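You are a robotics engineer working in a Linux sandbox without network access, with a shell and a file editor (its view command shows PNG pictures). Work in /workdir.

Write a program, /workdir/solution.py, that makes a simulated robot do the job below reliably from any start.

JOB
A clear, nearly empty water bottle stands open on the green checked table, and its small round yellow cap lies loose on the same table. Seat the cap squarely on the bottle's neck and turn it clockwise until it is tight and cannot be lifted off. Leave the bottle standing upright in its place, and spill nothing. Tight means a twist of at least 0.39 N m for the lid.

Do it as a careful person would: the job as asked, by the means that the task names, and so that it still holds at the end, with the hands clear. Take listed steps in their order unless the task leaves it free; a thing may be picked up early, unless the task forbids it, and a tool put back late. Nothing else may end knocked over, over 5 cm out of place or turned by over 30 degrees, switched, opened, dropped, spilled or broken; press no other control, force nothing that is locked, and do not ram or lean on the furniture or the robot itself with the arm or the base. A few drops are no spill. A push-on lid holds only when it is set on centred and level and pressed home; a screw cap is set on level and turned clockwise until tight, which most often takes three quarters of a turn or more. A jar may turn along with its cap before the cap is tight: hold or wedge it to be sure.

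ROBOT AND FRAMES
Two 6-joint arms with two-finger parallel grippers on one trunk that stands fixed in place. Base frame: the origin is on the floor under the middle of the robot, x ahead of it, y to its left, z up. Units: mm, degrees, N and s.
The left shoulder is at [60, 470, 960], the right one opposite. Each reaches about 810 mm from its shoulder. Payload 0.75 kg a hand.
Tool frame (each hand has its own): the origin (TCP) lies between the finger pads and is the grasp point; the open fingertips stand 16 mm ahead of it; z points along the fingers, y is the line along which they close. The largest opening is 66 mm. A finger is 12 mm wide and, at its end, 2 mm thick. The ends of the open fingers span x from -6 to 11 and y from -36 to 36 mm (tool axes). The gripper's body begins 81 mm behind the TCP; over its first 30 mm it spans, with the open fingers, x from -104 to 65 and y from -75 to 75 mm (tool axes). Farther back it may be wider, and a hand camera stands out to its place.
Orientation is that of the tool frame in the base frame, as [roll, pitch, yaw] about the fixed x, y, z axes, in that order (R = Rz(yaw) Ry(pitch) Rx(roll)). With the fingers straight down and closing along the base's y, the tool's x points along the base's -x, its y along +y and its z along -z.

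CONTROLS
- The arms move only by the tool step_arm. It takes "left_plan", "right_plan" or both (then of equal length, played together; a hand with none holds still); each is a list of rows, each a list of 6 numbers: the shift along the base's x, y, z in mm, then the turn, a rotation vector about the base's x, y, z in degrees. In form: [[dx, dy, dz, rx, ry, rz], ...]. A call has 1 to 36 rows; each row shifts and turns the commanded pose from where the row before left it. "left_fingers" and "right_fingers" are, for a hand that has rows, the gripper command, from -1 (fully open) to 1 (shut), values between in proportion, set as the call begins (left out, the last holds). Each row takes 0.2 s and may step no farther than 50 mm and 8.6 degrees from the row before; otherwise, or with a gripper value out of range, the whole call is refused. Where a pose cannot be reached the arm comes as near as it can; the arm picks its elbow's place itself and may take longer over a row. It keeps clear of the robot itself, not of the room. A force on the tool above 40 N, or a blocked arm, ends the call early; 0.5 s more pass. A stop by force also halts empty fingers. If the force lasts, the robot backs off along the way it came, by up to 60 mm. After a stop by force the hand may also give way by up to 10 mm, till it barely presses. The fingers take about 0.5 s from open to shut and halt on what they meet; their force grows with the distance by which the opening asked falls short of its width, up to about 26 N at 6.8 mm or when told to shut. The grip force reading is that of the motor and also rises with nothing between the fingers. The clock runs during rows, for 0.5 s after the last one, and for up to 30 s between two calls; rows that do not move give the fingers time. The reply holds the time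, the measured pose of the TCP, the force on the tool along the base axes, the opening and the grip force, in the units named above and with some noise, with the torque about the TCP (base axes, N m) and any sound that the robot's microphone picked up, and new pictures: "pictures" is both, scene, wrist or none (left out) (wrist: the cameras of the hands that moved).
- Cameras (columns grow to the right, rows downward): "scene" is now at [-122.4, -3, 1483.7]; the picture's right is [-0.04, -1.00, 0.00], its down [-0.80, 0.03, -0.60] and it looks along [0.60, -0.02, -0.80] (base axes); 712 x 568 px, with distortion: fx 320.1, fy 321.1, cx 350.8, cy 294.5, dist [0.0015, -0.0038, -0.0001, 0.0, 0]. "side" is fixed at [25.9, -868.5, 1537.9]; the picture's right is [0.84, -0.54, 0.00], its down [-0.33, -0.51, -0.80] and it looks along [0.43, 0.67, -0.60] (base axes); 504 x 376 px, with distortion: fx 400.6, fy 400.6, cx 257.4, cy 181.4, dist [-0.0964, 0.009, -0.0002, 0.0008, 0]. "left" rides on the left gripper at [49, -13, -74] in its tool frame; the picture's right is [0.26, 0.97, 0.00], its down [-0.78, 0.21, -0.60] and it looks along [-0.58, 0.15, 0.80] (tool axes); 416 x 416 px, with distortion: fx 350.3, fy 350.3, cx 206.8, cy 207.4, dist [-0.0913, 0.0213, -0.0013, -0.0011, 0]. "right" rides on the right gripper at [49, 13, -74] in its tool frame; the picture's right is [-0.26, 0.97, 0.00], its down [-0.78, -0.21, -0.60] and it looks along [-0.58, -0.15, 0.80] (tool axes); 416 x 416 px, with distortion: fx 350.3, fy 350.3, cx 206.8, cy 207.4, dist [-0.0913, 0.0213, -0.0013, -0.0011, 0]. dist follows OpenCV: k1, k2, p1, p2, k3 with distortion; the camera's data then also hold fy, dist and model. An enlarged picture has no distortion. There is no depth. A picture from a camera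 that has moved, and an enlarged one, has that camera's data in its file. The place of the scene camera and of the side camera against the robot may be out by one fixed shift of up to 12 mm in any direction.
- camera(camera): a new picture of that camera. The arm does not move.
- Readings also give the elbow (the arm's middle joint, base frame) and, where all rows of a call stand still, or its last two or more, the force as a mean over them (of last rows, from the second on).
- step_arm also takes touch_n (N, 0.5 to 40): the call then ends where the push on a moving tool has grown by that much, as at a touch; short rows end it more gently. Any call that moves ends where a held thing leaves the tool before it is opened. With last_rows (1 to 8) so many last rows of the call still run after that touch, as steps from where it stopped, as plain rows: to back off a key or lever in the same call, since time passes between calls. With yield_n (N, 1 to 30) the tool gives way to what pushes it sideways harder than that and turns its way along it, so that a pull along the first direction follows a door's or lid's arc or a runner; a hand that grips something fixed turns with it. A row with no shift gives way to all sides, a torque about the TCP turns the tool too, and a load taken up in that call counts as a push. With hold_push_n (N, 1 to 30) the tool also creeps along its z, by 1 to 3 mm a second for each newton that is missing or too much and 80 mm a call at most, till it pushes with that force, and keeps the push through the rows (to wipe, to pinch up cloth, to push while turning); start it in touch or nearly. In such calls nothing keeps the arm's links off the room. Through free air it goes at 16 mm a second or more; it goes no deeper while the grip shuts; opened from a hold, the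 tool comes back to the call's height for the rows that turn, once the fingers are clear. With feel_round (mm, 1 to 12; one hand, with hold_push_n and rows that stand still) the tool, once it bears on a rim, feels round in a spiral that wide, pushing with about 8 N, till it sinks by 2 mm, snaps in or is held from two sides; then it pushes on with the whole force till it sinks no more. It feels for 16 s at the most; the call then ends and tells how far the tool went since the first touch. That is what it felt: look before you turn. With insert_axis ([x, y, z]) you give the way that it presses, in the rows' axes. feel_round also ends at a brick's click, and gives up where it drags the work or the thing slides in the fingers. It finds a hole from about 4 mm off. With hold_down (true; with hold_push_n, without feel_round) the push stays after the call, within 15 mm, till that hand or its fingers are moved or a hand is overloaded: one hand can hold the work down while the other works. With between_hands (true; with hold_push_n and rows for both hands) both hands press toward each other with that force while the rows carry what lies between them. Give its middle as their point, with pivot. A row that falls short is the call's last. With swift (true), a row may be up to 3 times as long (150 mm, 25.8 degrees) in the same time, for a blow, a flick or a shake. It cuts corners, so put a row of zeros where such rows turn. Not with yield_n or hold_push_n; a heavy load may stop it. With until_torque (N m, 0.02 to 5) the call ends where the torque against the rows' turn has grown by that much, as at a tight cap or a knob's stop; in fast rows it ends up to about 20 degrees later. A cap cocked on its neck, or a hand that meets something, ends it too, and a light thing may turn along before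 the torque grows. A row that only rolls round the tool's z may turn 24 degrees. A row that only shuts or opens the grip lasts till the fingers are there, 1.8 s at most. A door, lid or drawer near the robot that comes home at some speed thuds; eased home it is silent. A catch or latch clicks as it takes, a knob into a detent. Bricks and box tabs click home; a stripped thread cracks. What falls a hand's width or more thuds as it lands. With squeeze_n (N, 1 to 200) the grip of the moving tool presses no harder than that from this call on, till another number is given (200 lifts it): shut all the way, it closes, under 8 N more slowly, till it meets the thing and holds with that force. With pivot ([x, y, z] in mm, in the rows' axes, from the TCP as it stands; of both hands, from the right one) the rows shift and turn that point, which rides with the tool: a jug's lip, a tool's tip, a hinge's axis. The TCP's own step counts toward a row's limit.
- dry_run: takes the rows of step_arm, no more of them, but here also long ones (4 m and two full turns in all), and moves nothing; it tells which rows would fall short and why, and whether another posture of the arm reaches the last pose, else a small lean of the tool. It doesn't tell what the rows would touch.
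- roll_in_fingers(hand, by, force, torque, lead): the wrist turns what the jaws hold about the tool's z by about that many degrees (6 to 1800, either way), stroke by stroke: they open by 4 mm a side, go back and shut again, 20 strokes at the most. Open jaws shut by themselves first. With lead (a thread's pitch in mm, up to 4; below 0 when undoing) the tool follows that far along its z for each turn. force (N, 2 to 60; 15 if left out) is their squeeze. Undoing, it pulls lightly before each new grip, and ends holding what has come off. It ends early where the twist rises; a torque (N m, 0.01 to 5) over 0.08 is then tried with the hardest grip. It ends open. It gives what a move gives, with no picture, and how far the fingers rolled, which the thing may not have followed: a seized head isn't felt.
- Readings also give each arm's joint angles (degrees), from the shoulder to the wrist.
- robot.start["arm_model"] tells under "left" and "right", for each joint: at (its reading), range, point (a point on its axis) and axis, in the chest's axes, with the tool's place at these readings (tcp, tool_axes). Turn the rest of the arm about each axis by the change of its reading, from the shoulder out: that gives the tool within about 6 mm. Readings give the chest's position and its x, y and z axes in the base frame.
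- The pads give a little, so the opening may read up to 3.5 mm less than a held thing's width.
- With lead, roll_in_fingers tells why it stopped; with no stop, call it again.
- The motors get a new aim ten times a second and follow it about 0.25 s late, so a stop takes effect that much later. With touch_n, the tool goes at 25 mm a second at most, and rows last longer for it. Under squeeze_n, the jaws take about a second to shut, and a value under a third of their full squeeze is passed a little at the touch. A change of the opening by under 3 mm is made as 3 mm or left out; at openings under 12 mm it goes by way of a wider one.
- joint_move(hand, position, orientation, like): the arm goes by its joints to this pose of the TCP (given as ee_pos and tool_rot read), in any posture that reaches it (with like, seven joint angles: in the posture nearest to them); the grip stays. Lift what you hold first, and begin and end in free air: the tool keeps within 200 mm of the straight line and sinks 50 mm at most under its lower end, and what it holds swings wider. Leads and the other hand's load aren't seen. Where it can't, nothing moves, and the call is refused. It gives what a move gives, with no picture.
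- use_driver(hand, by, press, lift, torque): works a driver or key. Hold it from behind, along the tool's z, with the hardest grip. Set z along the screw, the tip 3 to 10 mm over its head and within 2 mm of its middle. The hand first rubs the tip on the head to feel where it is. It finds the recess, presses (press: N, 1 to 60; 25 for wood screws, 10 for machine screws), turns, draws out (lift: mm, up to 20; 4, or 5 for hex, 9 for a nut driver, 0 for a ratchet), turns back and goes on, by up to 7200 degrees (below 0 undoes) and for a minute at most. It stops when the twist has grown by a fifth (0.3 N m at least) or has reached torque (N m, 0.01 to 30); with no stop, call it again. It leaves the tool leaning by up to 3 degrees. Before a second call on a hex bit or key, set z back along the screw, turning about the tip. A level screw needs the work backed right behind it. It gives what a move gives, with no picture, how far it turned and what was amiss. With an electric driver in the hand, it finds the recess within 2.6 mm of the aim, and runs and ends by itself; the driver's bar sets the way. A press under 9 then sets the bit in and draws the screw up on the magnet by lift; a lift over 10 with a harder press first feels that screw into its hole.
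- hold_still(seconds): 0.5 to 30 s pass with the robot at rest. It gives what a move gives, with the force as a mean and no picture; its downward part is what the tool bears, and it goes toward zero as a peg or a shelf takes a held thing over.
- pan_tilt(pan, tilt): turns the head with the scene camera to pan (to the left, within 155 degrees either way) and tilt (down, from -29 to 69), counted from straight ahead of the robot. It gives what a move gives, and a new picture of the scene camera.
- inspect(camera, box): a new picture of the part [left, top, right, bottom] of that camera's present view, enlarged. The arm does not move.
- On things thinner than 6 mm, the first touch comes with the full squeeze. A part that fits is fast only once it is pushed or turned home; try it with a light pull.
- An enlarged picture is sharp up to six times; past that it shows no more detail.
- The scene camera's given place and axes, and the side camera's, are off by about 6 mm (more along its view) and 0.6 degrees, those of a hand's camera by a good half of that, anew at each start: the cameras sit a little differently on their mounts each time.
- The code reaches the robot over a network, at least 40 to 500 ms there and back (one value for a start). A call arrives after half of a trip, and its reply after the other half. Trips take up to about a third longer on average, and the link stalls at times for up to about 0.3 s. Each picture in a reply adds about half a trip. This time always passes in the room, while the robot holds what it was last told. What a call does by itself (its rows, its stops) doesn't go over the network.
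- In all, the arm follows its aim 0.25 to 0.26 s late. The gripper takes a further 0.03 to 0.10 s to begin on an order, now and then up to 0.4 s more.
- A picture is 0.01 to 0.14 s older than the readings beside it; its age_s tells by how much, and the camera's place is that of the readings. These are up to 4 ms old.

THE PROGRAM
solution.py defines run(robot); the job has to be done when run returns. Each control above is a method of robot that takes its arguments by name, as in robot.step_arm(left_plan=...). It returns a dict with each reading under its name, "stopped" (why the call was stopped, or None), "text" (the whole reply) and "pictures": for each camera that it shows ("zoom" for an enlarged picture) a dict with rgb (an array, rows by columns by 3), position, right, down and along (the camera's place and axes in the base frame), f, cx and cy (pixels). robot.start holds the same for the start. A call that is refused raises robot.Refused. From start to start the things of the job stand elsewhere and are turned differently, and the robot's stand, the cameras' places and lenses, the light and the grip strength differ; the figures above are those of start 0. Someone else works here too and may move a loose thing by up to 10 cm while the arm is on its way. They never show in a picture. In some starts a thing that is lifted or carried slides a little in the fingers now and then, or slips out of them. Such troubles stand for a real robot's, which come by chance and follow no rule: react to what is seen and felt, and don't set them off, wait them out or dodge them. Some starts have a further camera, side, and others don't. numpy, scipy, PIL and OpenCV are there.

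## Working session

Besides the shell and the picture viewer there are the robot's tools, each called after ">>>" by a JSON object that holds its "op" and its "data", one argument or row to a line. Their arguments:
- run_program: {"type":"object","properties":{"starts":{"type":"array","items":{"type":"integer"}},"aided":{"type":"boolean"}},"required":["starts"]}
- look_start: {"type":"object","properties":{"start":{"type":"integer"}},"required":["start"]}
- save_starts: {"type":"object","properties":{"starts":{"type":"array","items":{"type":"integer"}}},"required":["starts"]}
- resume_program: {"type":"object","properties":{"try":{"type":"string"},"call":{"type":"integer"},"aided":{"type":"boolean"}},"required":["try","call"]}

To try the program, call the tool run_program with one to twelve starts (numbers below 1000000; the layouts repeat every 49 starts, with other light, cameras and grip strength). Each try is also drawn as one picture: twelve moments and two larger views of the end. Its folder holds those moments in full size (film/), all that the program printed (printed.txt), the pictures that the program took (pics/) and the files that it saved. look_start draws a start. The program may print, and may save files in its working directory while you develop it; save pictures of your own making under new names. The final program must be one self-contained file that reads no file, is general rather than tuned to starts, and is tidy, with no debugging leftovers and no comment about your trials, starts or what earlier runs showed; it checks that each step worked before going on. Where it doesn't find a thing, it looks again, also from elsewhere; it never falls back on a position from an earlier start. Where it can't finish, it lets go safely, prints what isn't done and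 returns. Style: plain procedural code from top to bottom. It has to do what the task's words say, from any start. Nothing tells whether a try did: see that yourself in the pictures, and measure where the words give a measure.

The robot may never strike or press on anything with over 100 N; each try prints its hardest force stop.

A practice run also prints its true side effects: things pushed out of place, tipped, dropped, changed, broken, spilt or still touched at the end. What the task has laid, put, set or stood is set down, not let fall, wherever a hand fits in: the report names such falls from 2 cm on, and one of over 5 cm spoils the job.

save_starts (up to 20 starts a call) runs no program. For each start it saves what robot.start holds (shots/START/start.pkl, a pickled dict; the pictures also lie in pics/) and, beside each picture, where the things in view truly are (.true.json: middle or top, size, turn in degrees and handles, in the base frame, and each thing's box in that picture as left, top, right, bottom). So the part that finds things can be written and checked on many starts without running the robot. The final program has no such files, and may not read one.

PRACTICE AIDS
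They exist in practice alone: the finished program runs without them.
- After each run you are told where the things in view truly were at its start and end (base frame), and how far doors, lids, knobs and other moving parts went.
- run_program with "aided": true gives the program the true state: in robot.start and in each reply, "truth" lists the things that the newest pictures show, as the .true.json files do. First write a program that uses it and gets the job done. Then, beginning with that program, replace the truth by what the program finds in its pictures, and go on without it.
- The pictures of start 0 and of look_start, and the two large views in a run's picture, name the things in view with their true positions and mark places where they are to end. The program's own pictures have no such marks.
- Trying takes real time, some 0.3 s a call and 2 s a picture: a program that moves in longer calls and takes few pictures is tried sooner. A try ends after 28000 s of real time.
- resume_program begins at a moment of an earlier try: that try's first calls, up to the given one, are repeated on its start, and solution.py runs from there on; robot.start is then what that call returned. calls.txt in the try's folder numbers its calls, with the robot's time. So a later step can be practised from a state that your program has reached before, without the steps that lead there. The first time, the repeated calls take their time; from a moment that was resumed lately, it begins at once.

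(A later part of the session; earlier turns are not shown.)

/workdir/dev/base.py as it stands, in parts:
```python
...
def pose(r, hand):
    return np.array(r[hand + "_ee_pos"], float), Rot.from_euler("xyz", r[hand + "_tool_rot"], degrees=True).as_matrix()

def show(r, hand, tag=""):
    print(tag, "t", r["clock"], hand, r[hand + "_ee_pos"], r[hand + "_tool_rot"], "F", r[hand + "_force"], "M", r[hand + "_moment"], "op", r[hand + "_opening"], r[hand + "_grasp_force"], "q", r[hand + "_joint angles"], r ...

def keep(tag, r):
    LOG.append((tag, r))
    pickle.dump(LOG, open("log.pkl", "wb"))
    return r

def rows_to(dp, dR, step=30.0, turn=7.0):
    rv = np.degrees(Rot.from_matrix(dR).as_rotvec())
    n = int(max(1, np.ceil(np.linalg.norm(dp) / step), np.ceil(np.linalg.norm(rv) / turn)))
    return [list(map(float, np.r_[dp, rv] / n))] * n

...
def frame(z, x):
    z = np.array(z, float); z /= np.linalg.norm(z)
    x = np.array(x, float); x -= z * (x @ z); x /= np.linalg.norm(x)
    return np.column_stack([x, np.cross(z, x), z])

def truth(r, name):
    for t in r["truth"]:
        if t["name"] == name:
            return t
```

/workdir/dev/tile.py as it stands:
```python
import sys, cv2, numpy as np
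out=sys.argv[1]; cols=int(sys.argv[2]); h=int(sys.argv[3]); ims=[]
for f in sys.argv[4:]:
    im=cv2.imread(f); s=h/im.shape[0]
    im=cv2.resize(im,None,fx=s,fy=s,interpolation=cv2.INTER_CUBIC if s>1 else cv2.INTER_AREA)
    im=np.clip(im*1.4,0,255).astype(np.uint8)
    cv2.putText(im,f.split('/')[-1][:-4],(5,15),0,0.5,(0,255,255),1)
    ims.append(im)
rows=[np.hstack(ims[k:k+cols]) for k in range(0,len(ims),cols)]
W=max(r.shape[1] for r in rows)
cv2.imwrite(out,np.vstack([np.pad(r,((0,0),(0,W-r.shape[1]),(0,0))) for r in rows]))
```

View /workdir/my/a.png

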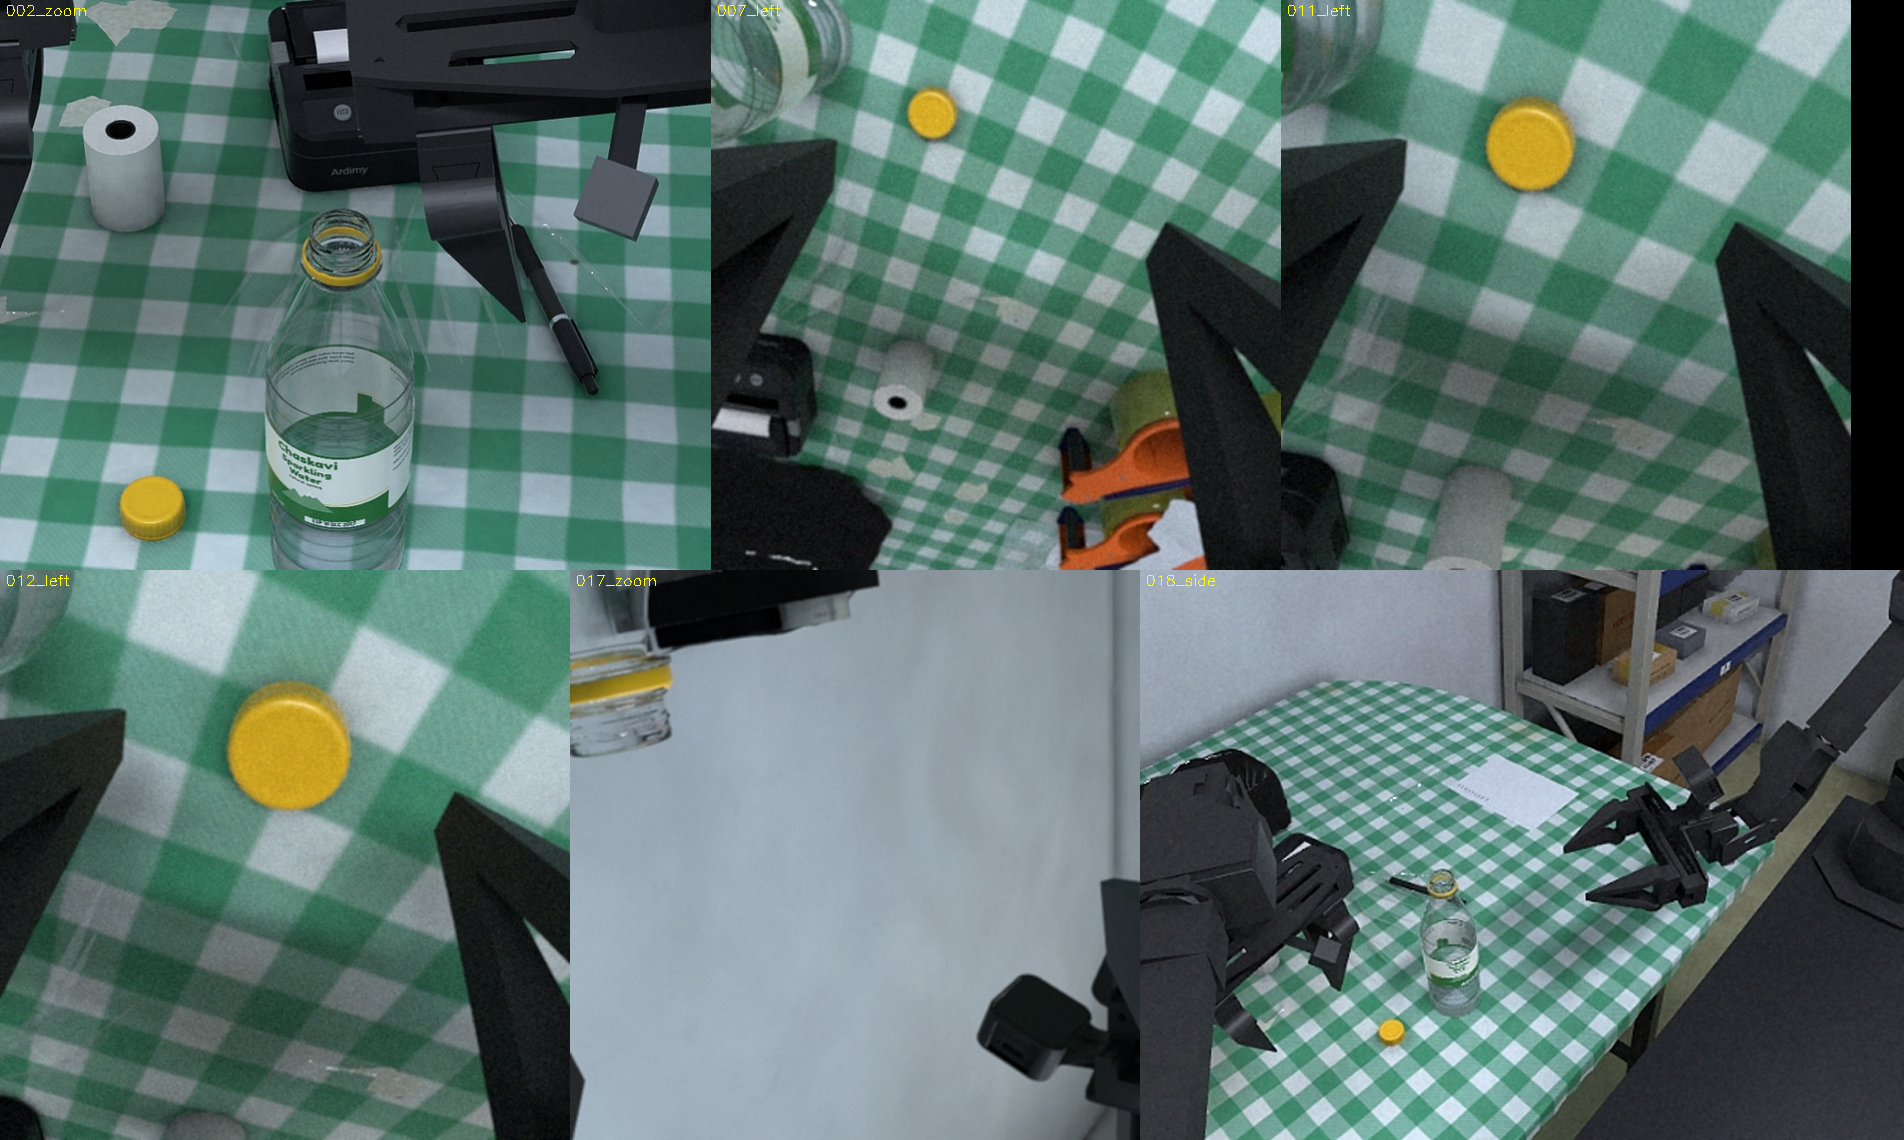

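```bash
cd /workdir; cat > /tmp/geo.py <<'E'
import pickle, json, glob, os
import numpy as np
np.set_printoptions(precision=1, suppress=True, linewidth=160)
for i in (0,1,5):
    s=pickle.load(open(f'shots/{i}/start.pkl','rb'))
    for h in ('left','right'):
        m=s['arm_model'][h]; P=np.array(m['point']); t=np.array(m['tcp'])
        print(h,np.linalg.norm(P[3]-P[1]),np.linalg.norm(P[5]-P[3]),np.linalg.norm(t-P[5]), m['axis'][0], m['axis'][4], m['axis'][6])
L=[]
for i in range(49):
    th={}
    for f in glob.glob(f'shots/{i}/pics/*.true.json'):
        for t in json.load(open(f))['things']: th[t['name']]=t
    b=np.array(th['water bottle']['centre'][:2]); c=np.array(th['lid']['centre'][:2])
    L.append([i,*b,*c,np.linalg.norm(b-[60,470]),np.linalg.norm(b-[60,-470]),np.linalg.norm(c-[60,470]),*(b-c),np.linalg.norm(b-c)])
print(np.array(L).round().astype(int))
for i in sorted(int(d) for d in os.listdir('shots')):
    s=pickle.load(open(f'shots/{i}/start.pkl','rb'))
    print(i,s['pictures']['side']['position'],s['pictures']['side']['rgb'].shape,round(s['pictures']['side']['f']),round(s['pictures']['scene']['f']),round(s['pictures']['left']['f']),end=' | ')
E
python3 /tmp/geo.py
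```

```text
left 305.90478910929136 299.96763158714305 199.71204270148556 [0.0, 0.0, -1.0] [-0.4957, 0.8534, -0.1612] [0.0048, -0.0099, 0.9999]
right 305.83296094436906 299.96836499871114 199.7416581487197 [0.0, 0.0, 1.0] [0.7821, -0.6231, -0.0118] [-0.0314, 0.0217, -0.9993]
left 305.8416583789723 299.97364884269416 199.80980956899987 [0.0, 0.0, -1.0] [-0.7724, 0.6337, -0.0421] [0.0073, -0.007, 0.9999]
right 305.8445520194859 300.0056332804436 199.71925295273863 [0.0, 0.0, 1.0] [0.4668, 0.8609, 0.2024] [-0.0068, -0.0124, -0.9999]
left 305.80948317539145 300.0040333062208 199.81353807988089 [0.0, 0.0, -1.0] [-0.4772, 0.8624, -0.1688] [0.0053, -0.0106, 0.9999]
right 305.8001635055155 300.03503128801475 199.71251838580375 [0.0, 0.0, 1.0] [0.7632, 0.6436, 0.057] [-0.0101, -0.0052, -0.9999]
[[   0  586   13  500  100  697  714  575   86  -87  122]
 [   1  396   62  450  150  529  629  504  -54  -88  103]
 [   2  504  -99  500   50  722  579  608    4 -149  149]
 [   3  519   52  500  150  621  695  544   19  -98  100]
 [   4  429   10  450  100  590  605  538  -21  -90   92]
 [   5  312 -130  400   50  651  423  540  -88 -180  200]
 [   6  395 -116  450  100  675  487  538  -55 -216  223]
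 [   7  437 -146  450   50  722  497  573  -13 -196  196]
 [   8  415   55  400  150  546  634  467   15  -95   96]
 [   9  417  -95  450  100  668  518  538  -33 -195  198]
 [  10  384  -37  400  150  602  541  467  -16 -187  188]
 [  11  604   32  500  100  698  740  575  104  -68  124]
 [  12  440  -99  450  150  684  531  504  -10 -249  249]
 [  13  447  -93  450  150  683  540  504   -3 -243  243]
 [  14  386    5  450  100  568  576  538  -64  -95  115]
 [  15  431  -91  450  150  673  530  504  -19 -241  242]
 [  16  475   -7  450  100  632  622  538   25 -107  110]
 [  17  492 -184  450  100  784  518  538   42 -284  287]
 [  18  399 -126  450  150  686  483  504  -51 -276  281]
 [  19  553  -45  400   50  713  651  540  153  -95  180]
 [  20  474 -108  500  100  711  550  575  -26 -208  210]
 [  21  477  -77  450   50  688  573  573   27 -127  130]
 [  22  393  -57  400  150  623  531  467   -7 -207  207]
 [  23  405  -96  450  100  663  509  538  -45 -196  201]
 [  24  418 -142  400  150  709  486  467   18 -292  293]
 [  25  590  -33  450   50  731  687  573  140  -83  163]
 [  26  534 -100  500  100  741  601  575   34 -200  203]
 [  27  358  -48  450  100  598  517  538  -92 -148  174]
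 [  28  409  -99  500  100  668  509  575  -91 -199  219]
 [  29  418  -13  400  100  601  581  502   18 -113  114]
 [  30  412  -72  500   50  646  531  608  -88 -122  150]
 [  31  385   61  450  150  522  623  504  -65  -89  110]
 [  32  508 -183  450  100  792  532  538   58 -283  289]
 [  33  472 -129  500  100  727  535  575  -28 -229  231]
 [  34  338  -91  400   50  626  470  540  -62 -141  154]
 [  35  410  -83  500  100  654  522  575  -90 -183  204]
 [  36  359 -159  400  100  696  431  502  -41 -259  262]
 [  37  456 -174  450   50  756  494  573    6 -224  224]
 [  38  376  -64  450   50  620  514  573  -74 -114  136]
 [  39  391   28  450  150  552  598  504  -59 -122  136]
 [  40  559   98  450  150  622  756  504  109  -52  121]
 [  41  406 -107  450  150  673  501  504  -44 -257  261]
 [  42  476  -34  450  100  654  603  538   26 -134  136]
 [  43  385  -64  450   50  625  520  573  -65 -114  131]
 [  44  455  -99  500  100  693  542  575  -45 -199  204]
 [  45  528   -1  450  100  664  663  538   78 -101  128]
 [  46  353 -103  450  100  644  470  538  -97 -203  225]
 [  47  532 -132  500  100  765  581  575   32 -232  234]
 [  48  364 -197  400   50  733  409  540  -36 -247  250]]
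0 [  25.9 -868.5 1537.9] (376, 504, 3) 401 320 350 | 1 [ 367.    63.4 1698.8] (376, 504, 3) 476 296 350 | 2 [ 474.1 -105.4 1854.9] (376, 504, 3) 476 331 350 | 3 [ 565.8   71.2 1658.5] (376, 504, 3) 476 288 350 | 4 [   5.2  380.9 1499.9] (376, 504, 3) 476 315 350 | 5 [ 357.2  -99.2 1714.5] (376, 504, 3) 476 286 350 | 6 [ 378.5 -157.3 1699.7] (376, 504, 3) 476 321 350 | 7 [ 411.9  -62.2 2043.3] (376, 504, 3) 476 315 350 | 8 [ 387.8   66.9 1673.4] (376, 504, 3) 476 315 350 | 9 [ 375.3  -99.3 1713.5] (376, 504, 3) 476 289 350 | 10 [ 373.2  -39.7 1695.7] (376, 504, 3) 476 288 350 | 11 [ 551.6    1.5 2045.2] (376, 504, 3) 476 351 350 | 12 [ 370.6  -74.9 1713. ] (376, 504, 3) 471 332 350 | 13 [ 527.1 -141.  2030.6] (376, 504, 3) 476 327 350 | 14 [ 357.8  -30.6 1700.6] (376, 504, 3) 476 371 350 | 15 [ 406.   -15.4 2073.1] (376, 504, 3) 476 320 350 | 16 [ 535.4   -1.8 1658.7] (376, 504, 3) 476 295 350 | 17 [ 490.3 -137.2 1706.1] (376, 504, 3) 460 376 350 | 18 [ 455.3  -85.7 1710.7] (376, 504, 3) 476 320 350 | 19 [ 498.4  -15.4 1704.8] (376, 504, 3) 442 305 350 | 20 [ 537.7 -143.9 1887.1] (376, 504, 3) 476 301 350 | 21 [ 418.8  -58.2 1682.2] (376, 504, 3) 476 316 350 | 22 [ 448.8  -56.7 1688.1] (376, 504, 3) 476 292 350 | 23 [ 372.8 -143.3 1706.3] (376, 504, 3) 476 300 350 | 24 [ 358.9  -78.5 2062.4] (376, 504, 3) 476 381 350 | 25 [ 604.9   20.2 1689.9] (376, 504, 3) 476 301 350 | 26 [ 523.2 -113.9 1680.5] (376, 504, 3) 476 309 350 | 27 [ 408.5   -0.4 1706. ] (376, 504, 3) 476 342 350 | 28 [ 148.5 -621.3 1381.3] (376, 504, 3) 476 374 350 | 29 [ 363.7  -20.2 1678.9] (376, 504, 3) 476 320 350 | 30 [ 431.5  597.4 1349.4] (376, 504, 3) 473 350 350 | 31 [ 442.5   94.3 1686.6] (376, 504, 3) 476 295 350 | 32 [ -12.2  727.1 1643.4] (376, 504, 3) 476 316 350 | 33 [ 436.3 -126.6 1707.5] (376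, 504, 3) 476 370 350 | 34 [ 310.1  -32.6 1710.1] (376, 504, 3) 476 369 350 | 35 [ 431.  -19. 1727.] (376, 504, 3) 476 284 350 | 36 [ 342.4 -121.1 1707.1] (376, 504, 3) 476 312 350 | 37 [ 362.7 -144.2 2047.4] (376, 504, 3) 476 334 350 | 38 [ 354.6  -83.9 1708.3] (376, 504, 3) 476 317 350 | 39 [ 427.2   -5.6 1700.7] (376, 504, 3) 476 369 350 | 40 [ 586.3   42.  1676.8] (376, 504, 3) 476 299 350 | 41 [ 411.6 -115.1 1715.8] (376, 504, 3) 476 286 350 | 42 [ 508.9   10.3 1685.3] (376, 504, 3) 476 317 350 | 43 [ 368.9 -119.5 1708.3] (376, 504, 3) 476 288 350 | 44 [ 493.4 -138.  1697.2] (376, 504, 3) 476 285 350 | 45 [ 456.5  -11.5 1690.4] (376, 504, 3) 476 349 350 | 46 [ 380.9  -35.9 1723.5] (376, 504, 3) 476 315 350 | 47 [ 723.5  402.  1453.4] (376, 504, 3) 444 308 350 | 48 [ 369.4 -168.7 1707.8] (376, 504, 3) 476 376 350 | 49 [ 596.7   16.1 1677.5] (376, 504, 3) 476 349 350 | 50 [ 373.9  102.7 1706.4] (376, 504, 3) 476 366 350 | 98 [ 883.2   18.  1534.8] (376, 504, 3) 476 299 350 | 147 [ 629.3   64.3 1670.6] (376, 504, 3) 476 376 350 | 1000 [ 509.6  -36.7 2051.1] (376, 504, 3) 476 346 350 | 5001 [ 545.9   90.6 1671. ] (376, 504, 3) 476 303 350 | 
```

```bash
cd /workdir; cat >> dev/base.py <<'E'

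SH = {"left": np.array([60., 470, 960]), "right": np.array([60., -470, 960])}
def rz(a): return Rot.from_euler("z", a, degrees=True).as_matrix()
def ry(a): return Rot.from_euler("y", a, degrees=True).as_matrix()
def fk(hand, q):
    s = 1 if hand == "right" else -1
    A = rz(s * q[0]) @ ry(q[1]); B = A @ ry(q[3]); R = B @ rz(s * q[4]) @ ry(q[5]) @ rz(s * q[6])
    return SH[hand] + A @ [60, 0, 300] + B @ [0, 0, 300] + R @ [0, 0, 199.75], R
def ik(hand, p, R, flip=False):
    s = 1 if hand == "right" else -1
    w = p - 199.75 * R[:, 2] - SH[hand]; d = np.linalg.norm(w); L = np.hypot(60, 300)
    if d > L + 300: return None
    q1 = np.degrees(np.arctan2(w[1], w[0]))
    up = np.degrees(np.arctan2(np.hypot(*w[:2]), w[2]) - np.arccos((L * L + d * d - 9e4) / (2 * L * d)))
    q2 = up - np.degrees(np.arctan2(60, 300))
    q4 = 180 - np.degrees(np.arccos((L * L + 9e4 - d * d) / (600 * L))) + np.degrees(np.arctan2(60, 300))
    a, b, c = Rot.from_matrix((rz(q1) @ ry(q2 + q4)).T @ R).as_euler("ZYZ", degrees=True)
    if flip: a, b, c = (a + 360) % 360 - 180, -b, (c + 360) % 360 - 180
    return np.array([s * q1, q2, 0, q4, s * a, b, s * c])
def down(yaw):
    return rz(yaw) @ frame([0, 0, -1], [-1, 0, 0])
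def level(yaw):
    return rz(yaw) @ frame([1, 0, 0], [0, 0, 1])
def go(robot, r, hand, p, R, step=30.0, still=3, **kw):
    p0, R0 = pose(r, hand)
    rows = rows_to(np.array(p) - p0, R @ R0.T, step) + [[0] * 6] * still
    while len(rows) > 36:
        robot.step_arm(**{hand + "_plan": rows[:30]}); rows = rows[30:]
    return robot.step_arm(**{hand + "_plan": rows}, **kw)
E
cat > /tmp/t.py <<'E'
exec(open('dev/base.py').read())
print(fk('left',[59.85, 11.47, 0.0, 69.25, -0.05, 99.91, 59.78]), ik('left',np.array([267.,113.8,1091]),down(0)))
for b in [(364,-197),(312,-130),(429,10),(604,32),(559,98),(430,150),(508,-183)]:
    for yaw in (60,75,90,105):
        R=level(yaw)
        print(b,yaw,ik('right',np.array([*b,935.]),R),ik('right',np.array([*b,935.])-80*R[:,2],R))
for yaw in (45,60,75,90): print(ik('right',np.array([400,-330,1050.]),level(yaw)))
E
python3 /tmp/t.py
cat > dev/e2.py <<'E'
def run(robot):
    r = keep("start", robot.start)
    b = np.array(truth(r, "water bottle")["centre"]); c = np.array(truth(r, "lid")["centre"])
    r = go(robot, r, "left", [300, 450, 1100], down(0)); show(r, "left")
    r = go(robot, r, "right", [420, -420, 1100], down(0)); show(r, "right")
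    r = keep("pan", robot.pan_tilt(pan=0, tilt=48))
    keep("map", robot.inspect(camera="scene", box=[236, 200, 476, 391]))
    keep("mapl", robot.inspect(camera="scene", box=[236, 200, 356, 296]))
    keep("mapr", robot.inspect(camera="scene", box=[296, 250, 416, 346]))
    for p, yaw in [([400, 250, 1050], 0), ([400, 250, 900], 0), ([400, 250, 820], 0), ([400, 250, 900], -60), ([400, 250, 900], -120), ([400, 250, 900], 60), ([430, 150, 1000], 0), ([430, 150, 1000], -60), ([430, 150, 1000], -120), ([300, 450, 1100], 0)]:
        r = keep("L", go(robot, r, "left", p, down(yaw), pictures="wrist")); show(r, "left", str(p))
    for d in (1, 1, 1, 1, -1, -1, -1, -1, -1, -1):
        r = robot.step_arm(left_plan=[[0, d, 0, 0, 0, 0]] + [[0] * 6] * 2); show(r, "left", str(d))
    r = keep("R", go(robot, r, "right", [450, -300, 1000], down(0), pictures="wrist")); show(r, "right")
    r = keep("R", go(robot, r, "right", [450, -300, 1050], down(90), pictures="wrist")); show(r, "right")
    r = keep("R", go(robot, r, "right", [420, -250, 1050], level(100) @ Rot.from_euler("z", 0).as_matrix(), pictures="both")); show(r, "right")
    for back, z in [(150, 1000), (150, 935), (80, 935), (40, 935)]:
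        R = level(85)
        r = keep("R", go(robot, r, "right", np.r_[b[:2], z] - back * R[:, 2], R, pictures="both")); show(r, "right")
        keep("Rz", robot.inspect(camera="right", box=[0, 0, 416, 416]))
E
cat dev/base.py dev/e2.py > solution.py
```

```text
(array([ 267.25,  113.53, 1090.72]), array([[-1.  ,  0.  , -0.  ],
       [ 0.  ,  1.  ,  0.01],
       [ 0.  ,  0.01, -1.  ]])) [59.84 10.93  0.   69.95 -0.   99.12 59.84]
(364, -197) 60 [ 26.1   18.51   0.   146.98 145.24  78.     8.21] [ 10.6   15.31   0.   158.97 130.46  86.28   4.35]
(364, -197) 75 [ 17.6   21.26   0.   139.27 121.09  79.65  16.59] [  0.69  18.8    0.   146.1  105.17  85.96  14.56]
(364, -197) 90 [ 13.55  25.36   0.   128.96 102.25  84.18  25.05] [ -1.27  24.58   0.   130.85  88.84  90.53  24.56]
(364, -197) 105 [ 12.68  30.45   0.   117.13  88.04  91.24  32.4 ] [  0.42  31.7    0.   114.31  77.83  98.09  33.13]
(312, -130) 60 [ 47.67  18.42   0.   147.26 167.29  76.02   3.12] [ 41.08  14.82   0.   162.51 161.06  87.47   0.87]
(312, -130) 75 [ 36.29  20.01   0.   142.64 139.98  76.55  11.05] [ 21.23  16.44   0.   153.92 125.85  84.32   7.8 ]
(312, -130) 90 [ 29.1   23.21   0.   134.24 117.2   79.25  19.94] [ 13.45  20.82   0.   140.44 102.76  85.71  18.26]
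(312, -130) 105 [ 25.84  27.7    0.   123.43  99.52  84.79  28.43] [ 12.14  27.16   0.   124.7   87.48  91.35  28.11]
(429, 10) 60 [ 48.76  35.26   0.   106.4  165.79  52.53   8.76] [ 46.06  27.     0.   125.07 164.3   62.96   7.28]
(429, 10) 75 [ 42.14  37.61   0.   101.28 139.39  56.48  25.34] [ 35.27  30.31   0.   117.44 135.5   65.77  21.96]
(429, 10) 90 [ 37.22  42.23   0.    91.36 117.64  64.02  39.92] [ 28.49  36.63   0.   103.41 112.59  72.16  36.37]
(429, 10) 105 [ 34.31  49.16   0.    76.71 101.6   74.46  52.54] [25.42 45.89  0.   83.59 96.67 81.98 50.05]
(604, 32) 60 [ 36.53  57.47   0.    59.44 136.19  35.12  38.13] [ 32.73  44.65   0.    86.22 141.76  47.76  27.91]
(604, 32) 75 [ 32.12  65.09   0.    43.76 109.19  46.09  63.35] [ 26.17  51.98   0.    70.82 115.35  56.4   49.43]
(604, 32) 90 None [22.22 67.36  0.   39.12 96.61 68.74 72.28]
(604, 32) 105 None None
(559, 98) 60 [ 44.7   59.54   0.    55.17 146.8   28.8   29.83] [ 42.21  45.3    0.    84.82 153.53  43.28  19.93]
(559, 98) 75 [ 39.98  65.93   0.    42.05 113.77  38.83  60.51] [ 34.92  51.04   0.    72.78 123.48  50.53  43.87]
(559, 98) 90 None [ 30.01  63.52   0.    46.99 101.44  62.06  66.64]
(559, 98) 105 None None
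(430, 150) 60 [ 58.86  51.41   0.    72.02 177.92  33.44   1.73] [ 58.65  39.43   0.    97.35 178.15  46.8    1.27]
(430, 150) 75 [ 53.3   53.32   0.    68.03 142.59  37.49  31.25] [ 49.61  41.66   0.    92.56 145.76  49.65  23.78]
(430, 150) 90 [ 48.64  59.14   0.    55.98 115.75  47.19  54.64] [ 42.6   48.07   0.    79.   119.    57.31  44.26]
(430, 150) 105 [45.36 73.6   0.   26.4  95.81 60.15 78.44] [38.33 60.14  0.   53.92 99.97 68.8  64.07]
(508, -183) 60 [ 18.13  30.63   0.   116.72 133.21  66.31  23.15] [  8.26  25.24   0.   129.26 125.44  74.54  20.53]
(508, -183) 75 [ 13.35  35.15   0.   106.65 112.98  72.92  34.71] [  2.56  31.65   0.   114.42 104.71  80.3   32.68]
(508, -183) 90 [11.02 41.28  0.   93.37 97.79 82.18 44.81] [ 0.93 40.17  0.   95.75 90.67 89.36 44.07]
(508, -183) 105 [10.66 49.02  0.   77.   87.44 93.51 53.9 ] [  1.85  51.12   0.    72.62  82.61 100.91  55.56]
[ -0.36 -13.12   0.   149.11 125.39  60.78  34.5 ]
[ -7.82  -5.24   0.   140.81 106.23  74.68  42.23]
[-10.41   2.97   0.   130.52  93.17  86.67  46.41]
[ -9.97  10.91   0.   119.18  83.54  97.61  49.48]
```

```bash
cd /workdir; sed -i 's/\[450, -300, 1050\], down(90)/[450, -300, 1050], down(-90)/; s/level(100) @ Rot.from_euler("z", 0).as_matrix()/level(90)/' dev/e2.py; cat dev/base.py dev/e2.py > solution.py
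```

```text
(no output)
```

>>> {"op": "run_program", "data": {
  "starts": [4],
  "aided": true
}}

```text
start 4: the program ran to its end; ended at 94 s after 37 calls; force stops 0; side effects: water bottle is still touched; picture: runs/006_start4/film.png
truly, at the start (base frame, mm): water bottle middle [429.0, 10.0, 856.0], turned -116.0 degrees; lid middle [450.0, 100.0, 756.0], turned -90.0 degrees; pen button middle [537.0, -117.0, 755.0], slid to -0.0 (shut 0.0, open 5.0)
truly, at the end (base frame, mm): water bottle middle [432.0, 21.0, 858.0], turned -116.0 degrees; lid middle [450.0, 100.0, 756.0], turned -90.0 degrees; ballpoint pen middle [604.0, -98.0, 755.0], turned -73.0 degrees; full paper roll middle [668.0, 133.0, 778.0], turned 60.0 degrees; label printer middle [743.0, 2.0, 775.0], turned -80.0 degrees; paper end middle [746.0, 1.0, 790.0], its own corners [[747.0, 30.0, 764.0], [756.0, -25.0, 764.0], [763.0, -24.0, 808.0], [754.0, 31.0, 808.0]], 40% lying open; printer lid middle [770.0, 7.0, 801.0], turned to 0.3 degrees (shut 0.0, open 112.0)
truly, parts that move: pen button slides from 0 (shut) to 5 (open) mm: -0 at the start, -0 to -0 on the way, -0 at the end; dispenser roller turns from 0 (shut) to 360 (open) degrees: 0 at the start, 0 to 0 on the way, 0 at the end; dispenser roller turns from 0 (shut) to 360 (open) degrees: 0 at the start, 0 to 0 on the way, 0 at the end; printer feed button slides from 0 (shut) to 2 (open) mm: -0 at the start, -0 to -0 on the way, -0 at the end; printer test button slides from 0 (shut) to 2 (open) mm: -0 at the start, -0 to -0 on the way, -0 at the end; lid release button slides from 0 (shut) to 3 (open) mm: -0 at the start, -0 to -0 on the way, -0 at the end; printer power button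 slides from 0 (shut) to 2 (open) mm: -0 at the start, -0 to -0 on the way, -0 at the end; dispenser roller turns from 0 (shut) to 360 (open) degrees: 0 at the start, 0 to 0 on the way, 0 at the end
[6.4, -20.4, 0.0, 101.1, -2.2, 100.3, 5.8] None
1 t 54.6 left [303.0, 451.8, 1110.7] [177.7, -0.8, 179.9] F [6.5, -2.8, -0.5] M [-0.12, -0.21, 0.0] op 66.0 0.0 q [6.1, -20.4, 0.0, 101.1, -2.2, 100.3, 5.5] None
1 t 56.4 left [302.8, 452.6, 1110.8] [177.7, -0.8, 179.9] F [4.9, -1.9, -0.6] M [-0.11, -0.22, 0.03] op 66.0 0.0 q [5.9, -20.5, 0.0, 101.2, -2.2, 100.3, 5.3] None
-1 t 58.0 left [302.7, 452.7, 1110.9] [177.7, -0.7, 179.9] F [5.5, -0.2, -0.5] M [-0.13, -0.26, -0.05] op 66.0 0.1 q [5.9, -20.5, 0.0, 101.1, -2.2, 100.3, 5.3] None
-1 t 59.6 left [302.6, 452.7, 1111.1] [177.7, -0.7, 179.9] F [4.5, 0.8, -0.4] M [-0.1, -0.21, 0.0] op 66.0 0.1 q [5.9, -20.5, 0.0, 101.1, -2.2, 100.3, 5.3] None
-1 t 61.3 left [302.5, 452.1, 1111.2] [177.7, -0.7, 179.8] F [4.6, 0.7, -1.1] M [-0.08, -0.25, -0.04] op 66.0 0.0 q [6.0, -20.5, 0.0, 101.1, -2.2, 100.4, 5.4] None
-1 t 62.9 left [302.6, 451.0, 1111.4] [177.7, -0.7, 179.8] F [6.8, 0.9, 2.8] M [-0.06, -0.01, -0.03] op 66.0 0.0 q [6.3, -20.5, 0.0, 101.1, -2.2, 100.4, 5.6] None
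-1 t 64.5 left [302.5, 450.4, 1111.5] [177.7, -0.7, 179.8] F [3.7, 0.9, -1.1] M [-0.1, -0.32, -0.07] op 66.0 0.1 q [6.4, -20.6, 0.0, 101.1, -2.2, 100.4, 5.8] None
-1 t 66.2 left [302.3, 448.7, 1111.5] [177.7, -0.7, 179.8] F [4.8, 1.5, -2.4] M [-0.11, -0.31, -0.04] op 66.0 0.0 q [6.8, -20.6, 0.0, 101.1, -2.2, 100.4, 6.1] None
 t 69.0 right [447.1, -302.0, 1000.6] [-179.9, -0.2, -179.8] F [-14.3, -7.9, -5.3] M [0.03, -0.06, 0.04] op 66.0 0.0 q [23.5, 12.9, 0.0, 84.5, 0.0, 82.8, 23.2] None
 t 73.6 right [450.4, -298.0, 1050.3] [-179.4, 1.2, 90.2] F [-16.9, -7.3, -8.8] M [0.08, -0.37, 0.02] op 66.0 0.1 q [24.2, 14.0, 0.0, 73.4, -0.8, 93.6, 113.9] None
 t 78.3 right [422.5, -251.0, 1053.9] [-137.1, -89.3, 46.2] F [2.4, 0.4, 5.8] M [-0.31, 0.01, -0.19] op 66.0 0.1 q [3.1, 12.5, 0.0, 115.4, 92.0, 86.5, 52.5] None
 t 81.5 right [414.0, -140.5, 995.5] [-78.4, -89.5, -16.1] F [-11.0, -6.4, 3.5] M [0.19, -0.02, 0.34] op 66.0 0.0 q [21.1, 21.0, 0.0, 117.3, 109.7, 73.5, 39.3] None
 t 85.2 right [417.5, -138.7, 938.5] [97.6, -89.9, 167.2] F [-2.3, -2.0, 5.6] M [-0.39, 0.05, -0.07] op 66.0 0.1 q [21.3, 29.9, 0.0, 117.1, 112.7, 76.0, 29.9] None
 t 88.8 right [417.9, -71.1, 932.0] [105.8, -89.9, 159.2] F [-10.3, -8.1, 5.1] M [0.23, -0.11, 0.24] op 66.0 0.1 q [30.4, 34.3, 0.0, 109.6, 119.9, 70.0, 30.6] None
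 t 92.3 right [426.6, -29.1, 934.0] [118.6, -89.8, 146.3] F [-11.6, -11.0, 5.9] M [0.2, -0.1, 0.26] op 66.0 0.1 q [34.7, 37.4, 0.0, 102.1, 122.3, 65.4, 33.1] None
```

```bash
cd /workdir; head -16 runs/006_start4/printed.txt; ls runs/006_start4/pics/*.png | tr '\n' ' '; P=runs/006_start4/pics; python3 dev/tile.py my/a.png 4 430 $(ls $P/*_right.png | tail -6) $(ls $P/*_scene.png | tail -2)
```

```text
 t 3.4 left [302.8, 449.6, 1101.5] [-179.2, -0.5, -179.9] F [7.7, -1.7, 1.5] M [0.07, -0.31, 0.09] op 66.0 0.0 q [4.2, -21.0, 0.0, 103.4, 0.8, 98.1, 4.4] None
 t 7.6 right [418.0, -421.4, 1103.1] [179.1, 0.2, 179.9] F [-14.3, -0.3, -9.4] M [-0.02, -0.29, -0.05] op 66.0 0.1 q [7.2, 0.8, 0.0, 80.9, 0.9, 98.1, 7.4] None
[400, 250, 1050] t 15.3 left [393.7, 252.4, 1050.4] [179.8, 0.4, 179.6] F [-12.1, 8.3, -4.7] M [0.0, 0.16, -0.08] op 66.0 0.1 q [33.3, 7.4, 0.0, 82.5, -0.4, 89.9, 32.9] None
[400, 250, 900] t 18.5 left [403.4, 247.0, 905.2] [-180.0, 0.7, 180.0] F [1.0, -0.9, 5.7] M [0.13, 0.31, -0.01] op 66.0 0.1 q [33.2, 15.3, 0.0, 100.1, -0.4, 64.0, 33.3] None
[400, 250, 820] t 20.9 left [399.2, 250.7, 819.8] [-179.9, -0.2, -179.8] F [0.8, -0.4, 5.5] M [0.14, 0.35, 0.06] op 66.0 0.0 q [32.8, 23.5, 0.0, 106.3, 0.3, 50.3, 32.7] None
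[400, 250, 900] t 24.7 left [394.8, 254.3, 881.9] [-178.6, -2.2, 120.2] F [0.8, 0.4, -7.8] M [-0.09, -0.33, -0.03] op 66.0 0.1 q [32.7, 17.3, 0.0, 102.1, 0.3, 63.2, -27.2] None
[400, 250, 900] t 28.4 left [401.6, 248.3, 900.2] [-178.7, 2.3, 59.8] F [2.6, -1.9, -7.0] M [0.03, -0.2, 0.01] op 66.0 0.1 q [31.8, 16.4, 0.0, 99.6, 2.6, 65.3, -89.5] None
[400, 250, 900] t 32.4 left [401.8, 248.1, 912.8] [177.6, 3.1, -25.7] F [-11.8, 7.4, -1.7] M [-0.24, -0.24, 0.11] op 66.0 0.0 q [31.7, 16.3, 0.0, 97.0, 2.9, 69.4, -175.0] None
[430, 150, 1000] t 33.9 left [401.3, 247.0, 913.0] [177.7, 3.0, -26.3] F [-6.6, 5.5, -0.4] M [0.0, 0.22, 0.07] op 66.0 0.0 q [31.9, 16.4, 0.0, 96.9, 2.7, 69.5, -175.4] None
[430, 150, 1000] t 40.1 left [433.1, 148.9, 999.3] [-179.6, -1.6, 119.5] F [-16.4, 14.3, -6.6] M [-0.21, -0.28, -0.06] op 66.0 0.0 q [40.8, 29.1, 0.0, 59.8, -0.1, 92.8, -19.7] None
[430, 150, 1000] t 43.8 left [430.3, 147.3, 989.5] [-178.1, 0.2, 60.3] F [12.7, -12.3, 4.0] M [0.18, 0.13, 0.03] op 66.0 0.0 q [40.8, 29.0, 0.0, 61.8, 0.5, 91.0, -78.9] None
[300, 450, 1100] t 49.4 left [303.4, 449.1, 1110.5] [177.7, -0.8, 179.5] F [8.3, -1.6, 2.4] M [-0.14, -0.28, -0.09] op 66.0 0.0 q [6.7, -20.3, 0.0, 101.1, -2.2, 100.3, 5.8] None
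1 t 51.3 left [303.3, 449.6, 1110.5] [177.7, -0.8, 179.7] F [5.0, -2.6, 0.0] M [-0.15, -0.22, 0.0] op 66.0 0.1 q [6.6, -20.4, 0.0, 101.1, -2.2, 100.3, 5.8] None
1 t 53.0 left [303.3, 450.3, 1110.5] [177.7, -0.8, 179.8] F [8.7, -2.3, 2.6] M [-0.11, -0.29, 0.01] op 66.0 0.1 q [6.4, -20.4, 0.0, 101.1, -2.2, 100.3, 5.8] None
1 t 54.6 left [303.0, 451.8, 1110.7] [177.7, -0.8, 179.9] F [6.5, -2.8, -0.5] M [-0.12, -0.21, 0.0] op 66.0 0.0 q [6.1, -20.4, 0.0, 101.1, -2.2, 100.3, 5.5] None
1 t 56.4 left [302.8, 452.6, 1110.8] [177.7, -0.8, 179.9] F [4.9, -1.9, -0.6] M [-0.11, -0.22, 0.03] op 66.0 0.0 q [5.9, -20.5, 0.0, 101.2, -2.2, 100.3, 5.3] None
runs/006_start4/pics/000_left.png runs/006_start4/pics/000_right.png runs/006_start4/pics/000_scene.png runs/006_start4/pics/000_side.png runs/006_start4/pics/004_scene.png runs/006_start4/pics/005_zoom.png runs/006_start4/pics/006_zoom.png runs/006_start4/pics/007_zoom.png runs/006_start4/pics/008_left.png runs/006_start4/pics/010_left.png runs/006_start4/pics/011_left.png runs/006_start4/pics/013_left.png runs/006_start4/pics/014_left.png runs/006_start4/pics/016_left.png runs/006_start4/pics/017_left.png runs/006_start4/pics/019_left.png runs/006_start4/pics/021_left.png runs/006_start4/pics/022_left.png runs/006_start4/pics/036_right.png runs/006_start4/pics/038_right.png runs/006_start4/pics/039_right.png runs/006_start4/pics/039_scene.png runs/006_start4/pics/040_right.png runs/006_start4/pics/040_scene.png runs/006_start4/pics/041_zoom.png runs/006_start4/pics/042_right.png runs/006_start4/pics/042_scene.png runs/006_start4/pics/043_zoom.png runs/006_start4/pics/044_right.png runs/006_start4/pics/044_scene.png runs/006_start4/pics/045_zoom.png runs/006_start4/pics/046_right.png runs/006_start4/pics/046_scene.png runs/006_start4/pics/047_zoom.png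 
```

View /workdir/my/a.png

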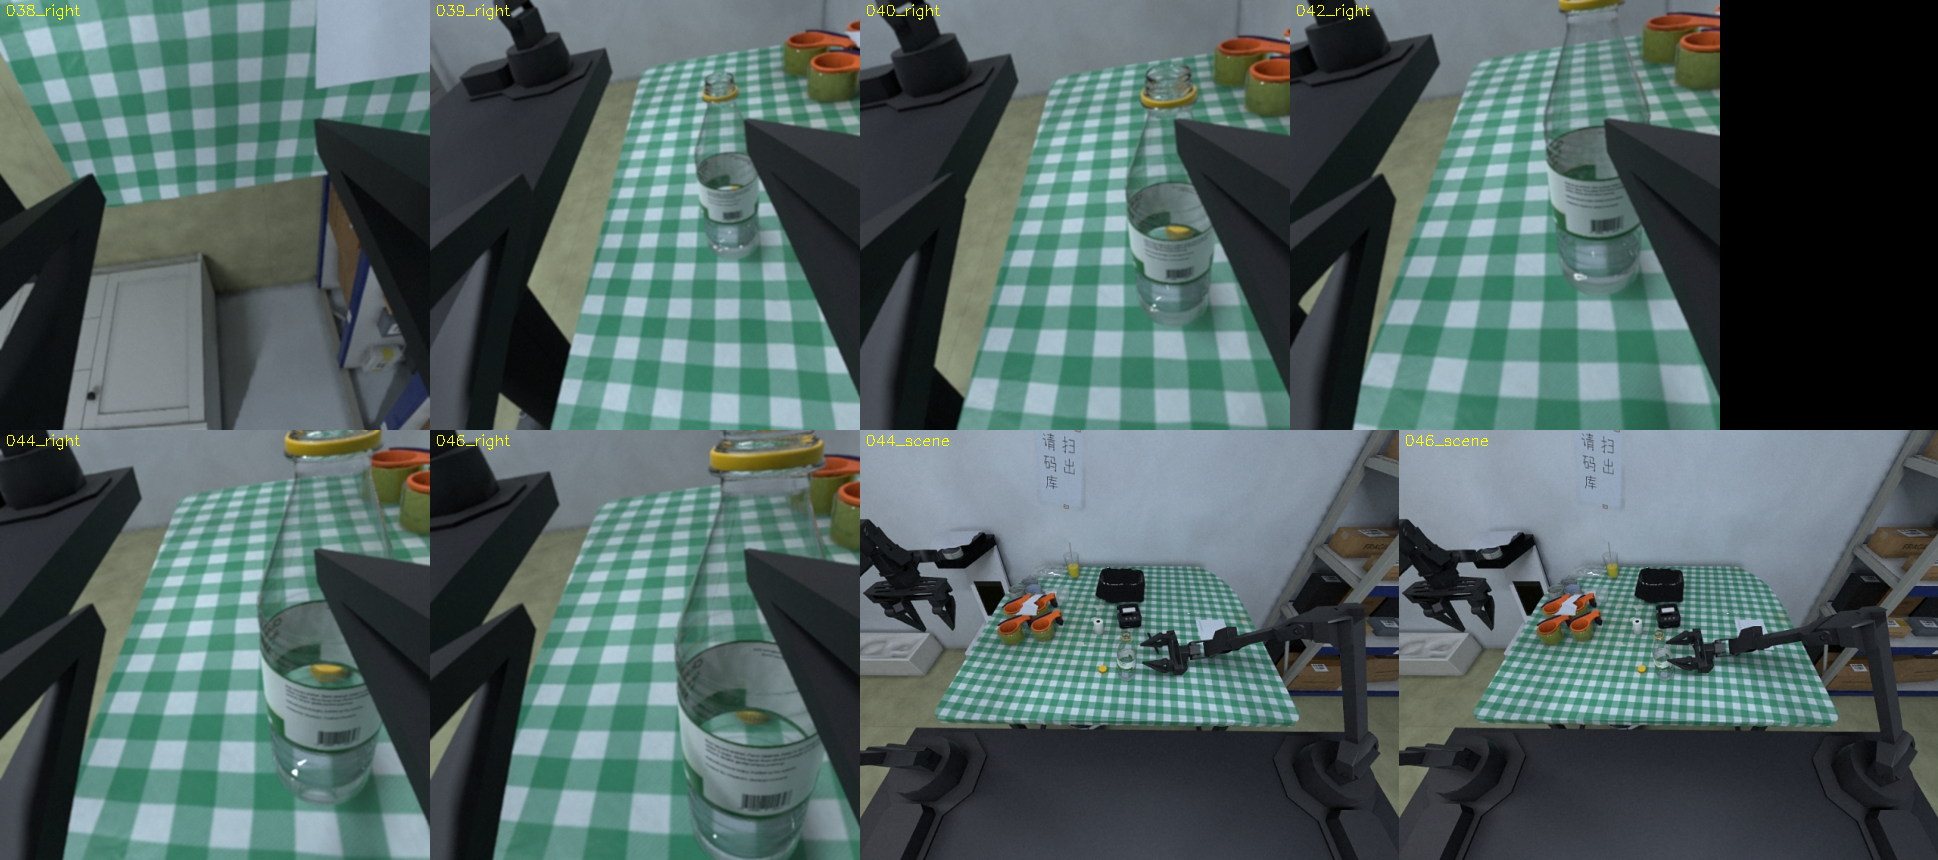

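```bash
cd /workdir; cat > dev/vis.py <<'E'
import pickle, numpy as np, cv2
from scipy.spatial.transform import Rotation as Rot
from scipy.optimize import least_squares
from scipy import ndimage
np.set_printoptions(precision=2, suppress=True, linewidth=160)
def axes(p): 
    U,_,V=np.linalg.svd(np.column_stack([p['right'],p['down'],p['along']])); return U@V
def Kd(p): return np.array([[p['f'],0,p['cx']],[0,p.get('fy',p['f']),p['cy']],[0,0,1.]]), np.array(p.get('dist',np.zeros(5)),float)
def project(p,X,C=None,R=None):
    C=np.array(p['position']) if C is None else C; R=axes(p) if R is None else R
    K,d=Kd(p); x=(np.atleast_2d(X)-C)@R; u=x[:,:2]/x[:,2:]
    r2=(u**2).sum(1,keepdims=True)
    v=u*(1+d[0]*r2+d[1]*r2**2)+np.column_stack([2*d[2]*u[:,0]*u[:,1]+d[3]*(r2[:,0]+2*u[:,0]**2), d[2]*(r2[:,0]+2*u[:,1]**2)+2*d[3]*u[:,0]*u[:,1]])
    return v*[K[0,0],K[1,1]]+K[:2,2]
def rays(p,uv):
    K,d=Kd(p); u=cv2.undistortPoints(np.array(uv,float).reshape(-1,1,2),K,d).reshape(-1,2)
    return np.c_[u,np.ones(len(u))]
def ortho(p,x0=200,x1=900,y0=-500,y1=500,s=1.,z=750,C=None,R=None):
    X,Y=np.meshgrid(np.arange(x0,x1,s),np.arange(y0,y1,s),indexing='ij')
    uv=project(p,np.c_[X.ravel(),Y.ravel(),np.full(X.size,z)],C,R).reshape(*X.shape,2).astype(np.float32)
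    return cv2.remap(p['rgb'],uv[...,0],uv[...,1],cv2.INTER_LINEAR)
E
cat > /tmp/t.py <<'E'
exec(open('dev/vis.py').read())
L=pickle.load(open('runs/006_start4/log.pkl','rb'))
m=dict(L)['map']['pictures']['zoom']
o=ortho(m)
cv2.imwrite('my/a.png',np.clip(o[::-1,::-1,::-1]*1.4,0,255).astype(np.uint8))
E
python3 /tmp/t.py
```

```text
(no output)
```

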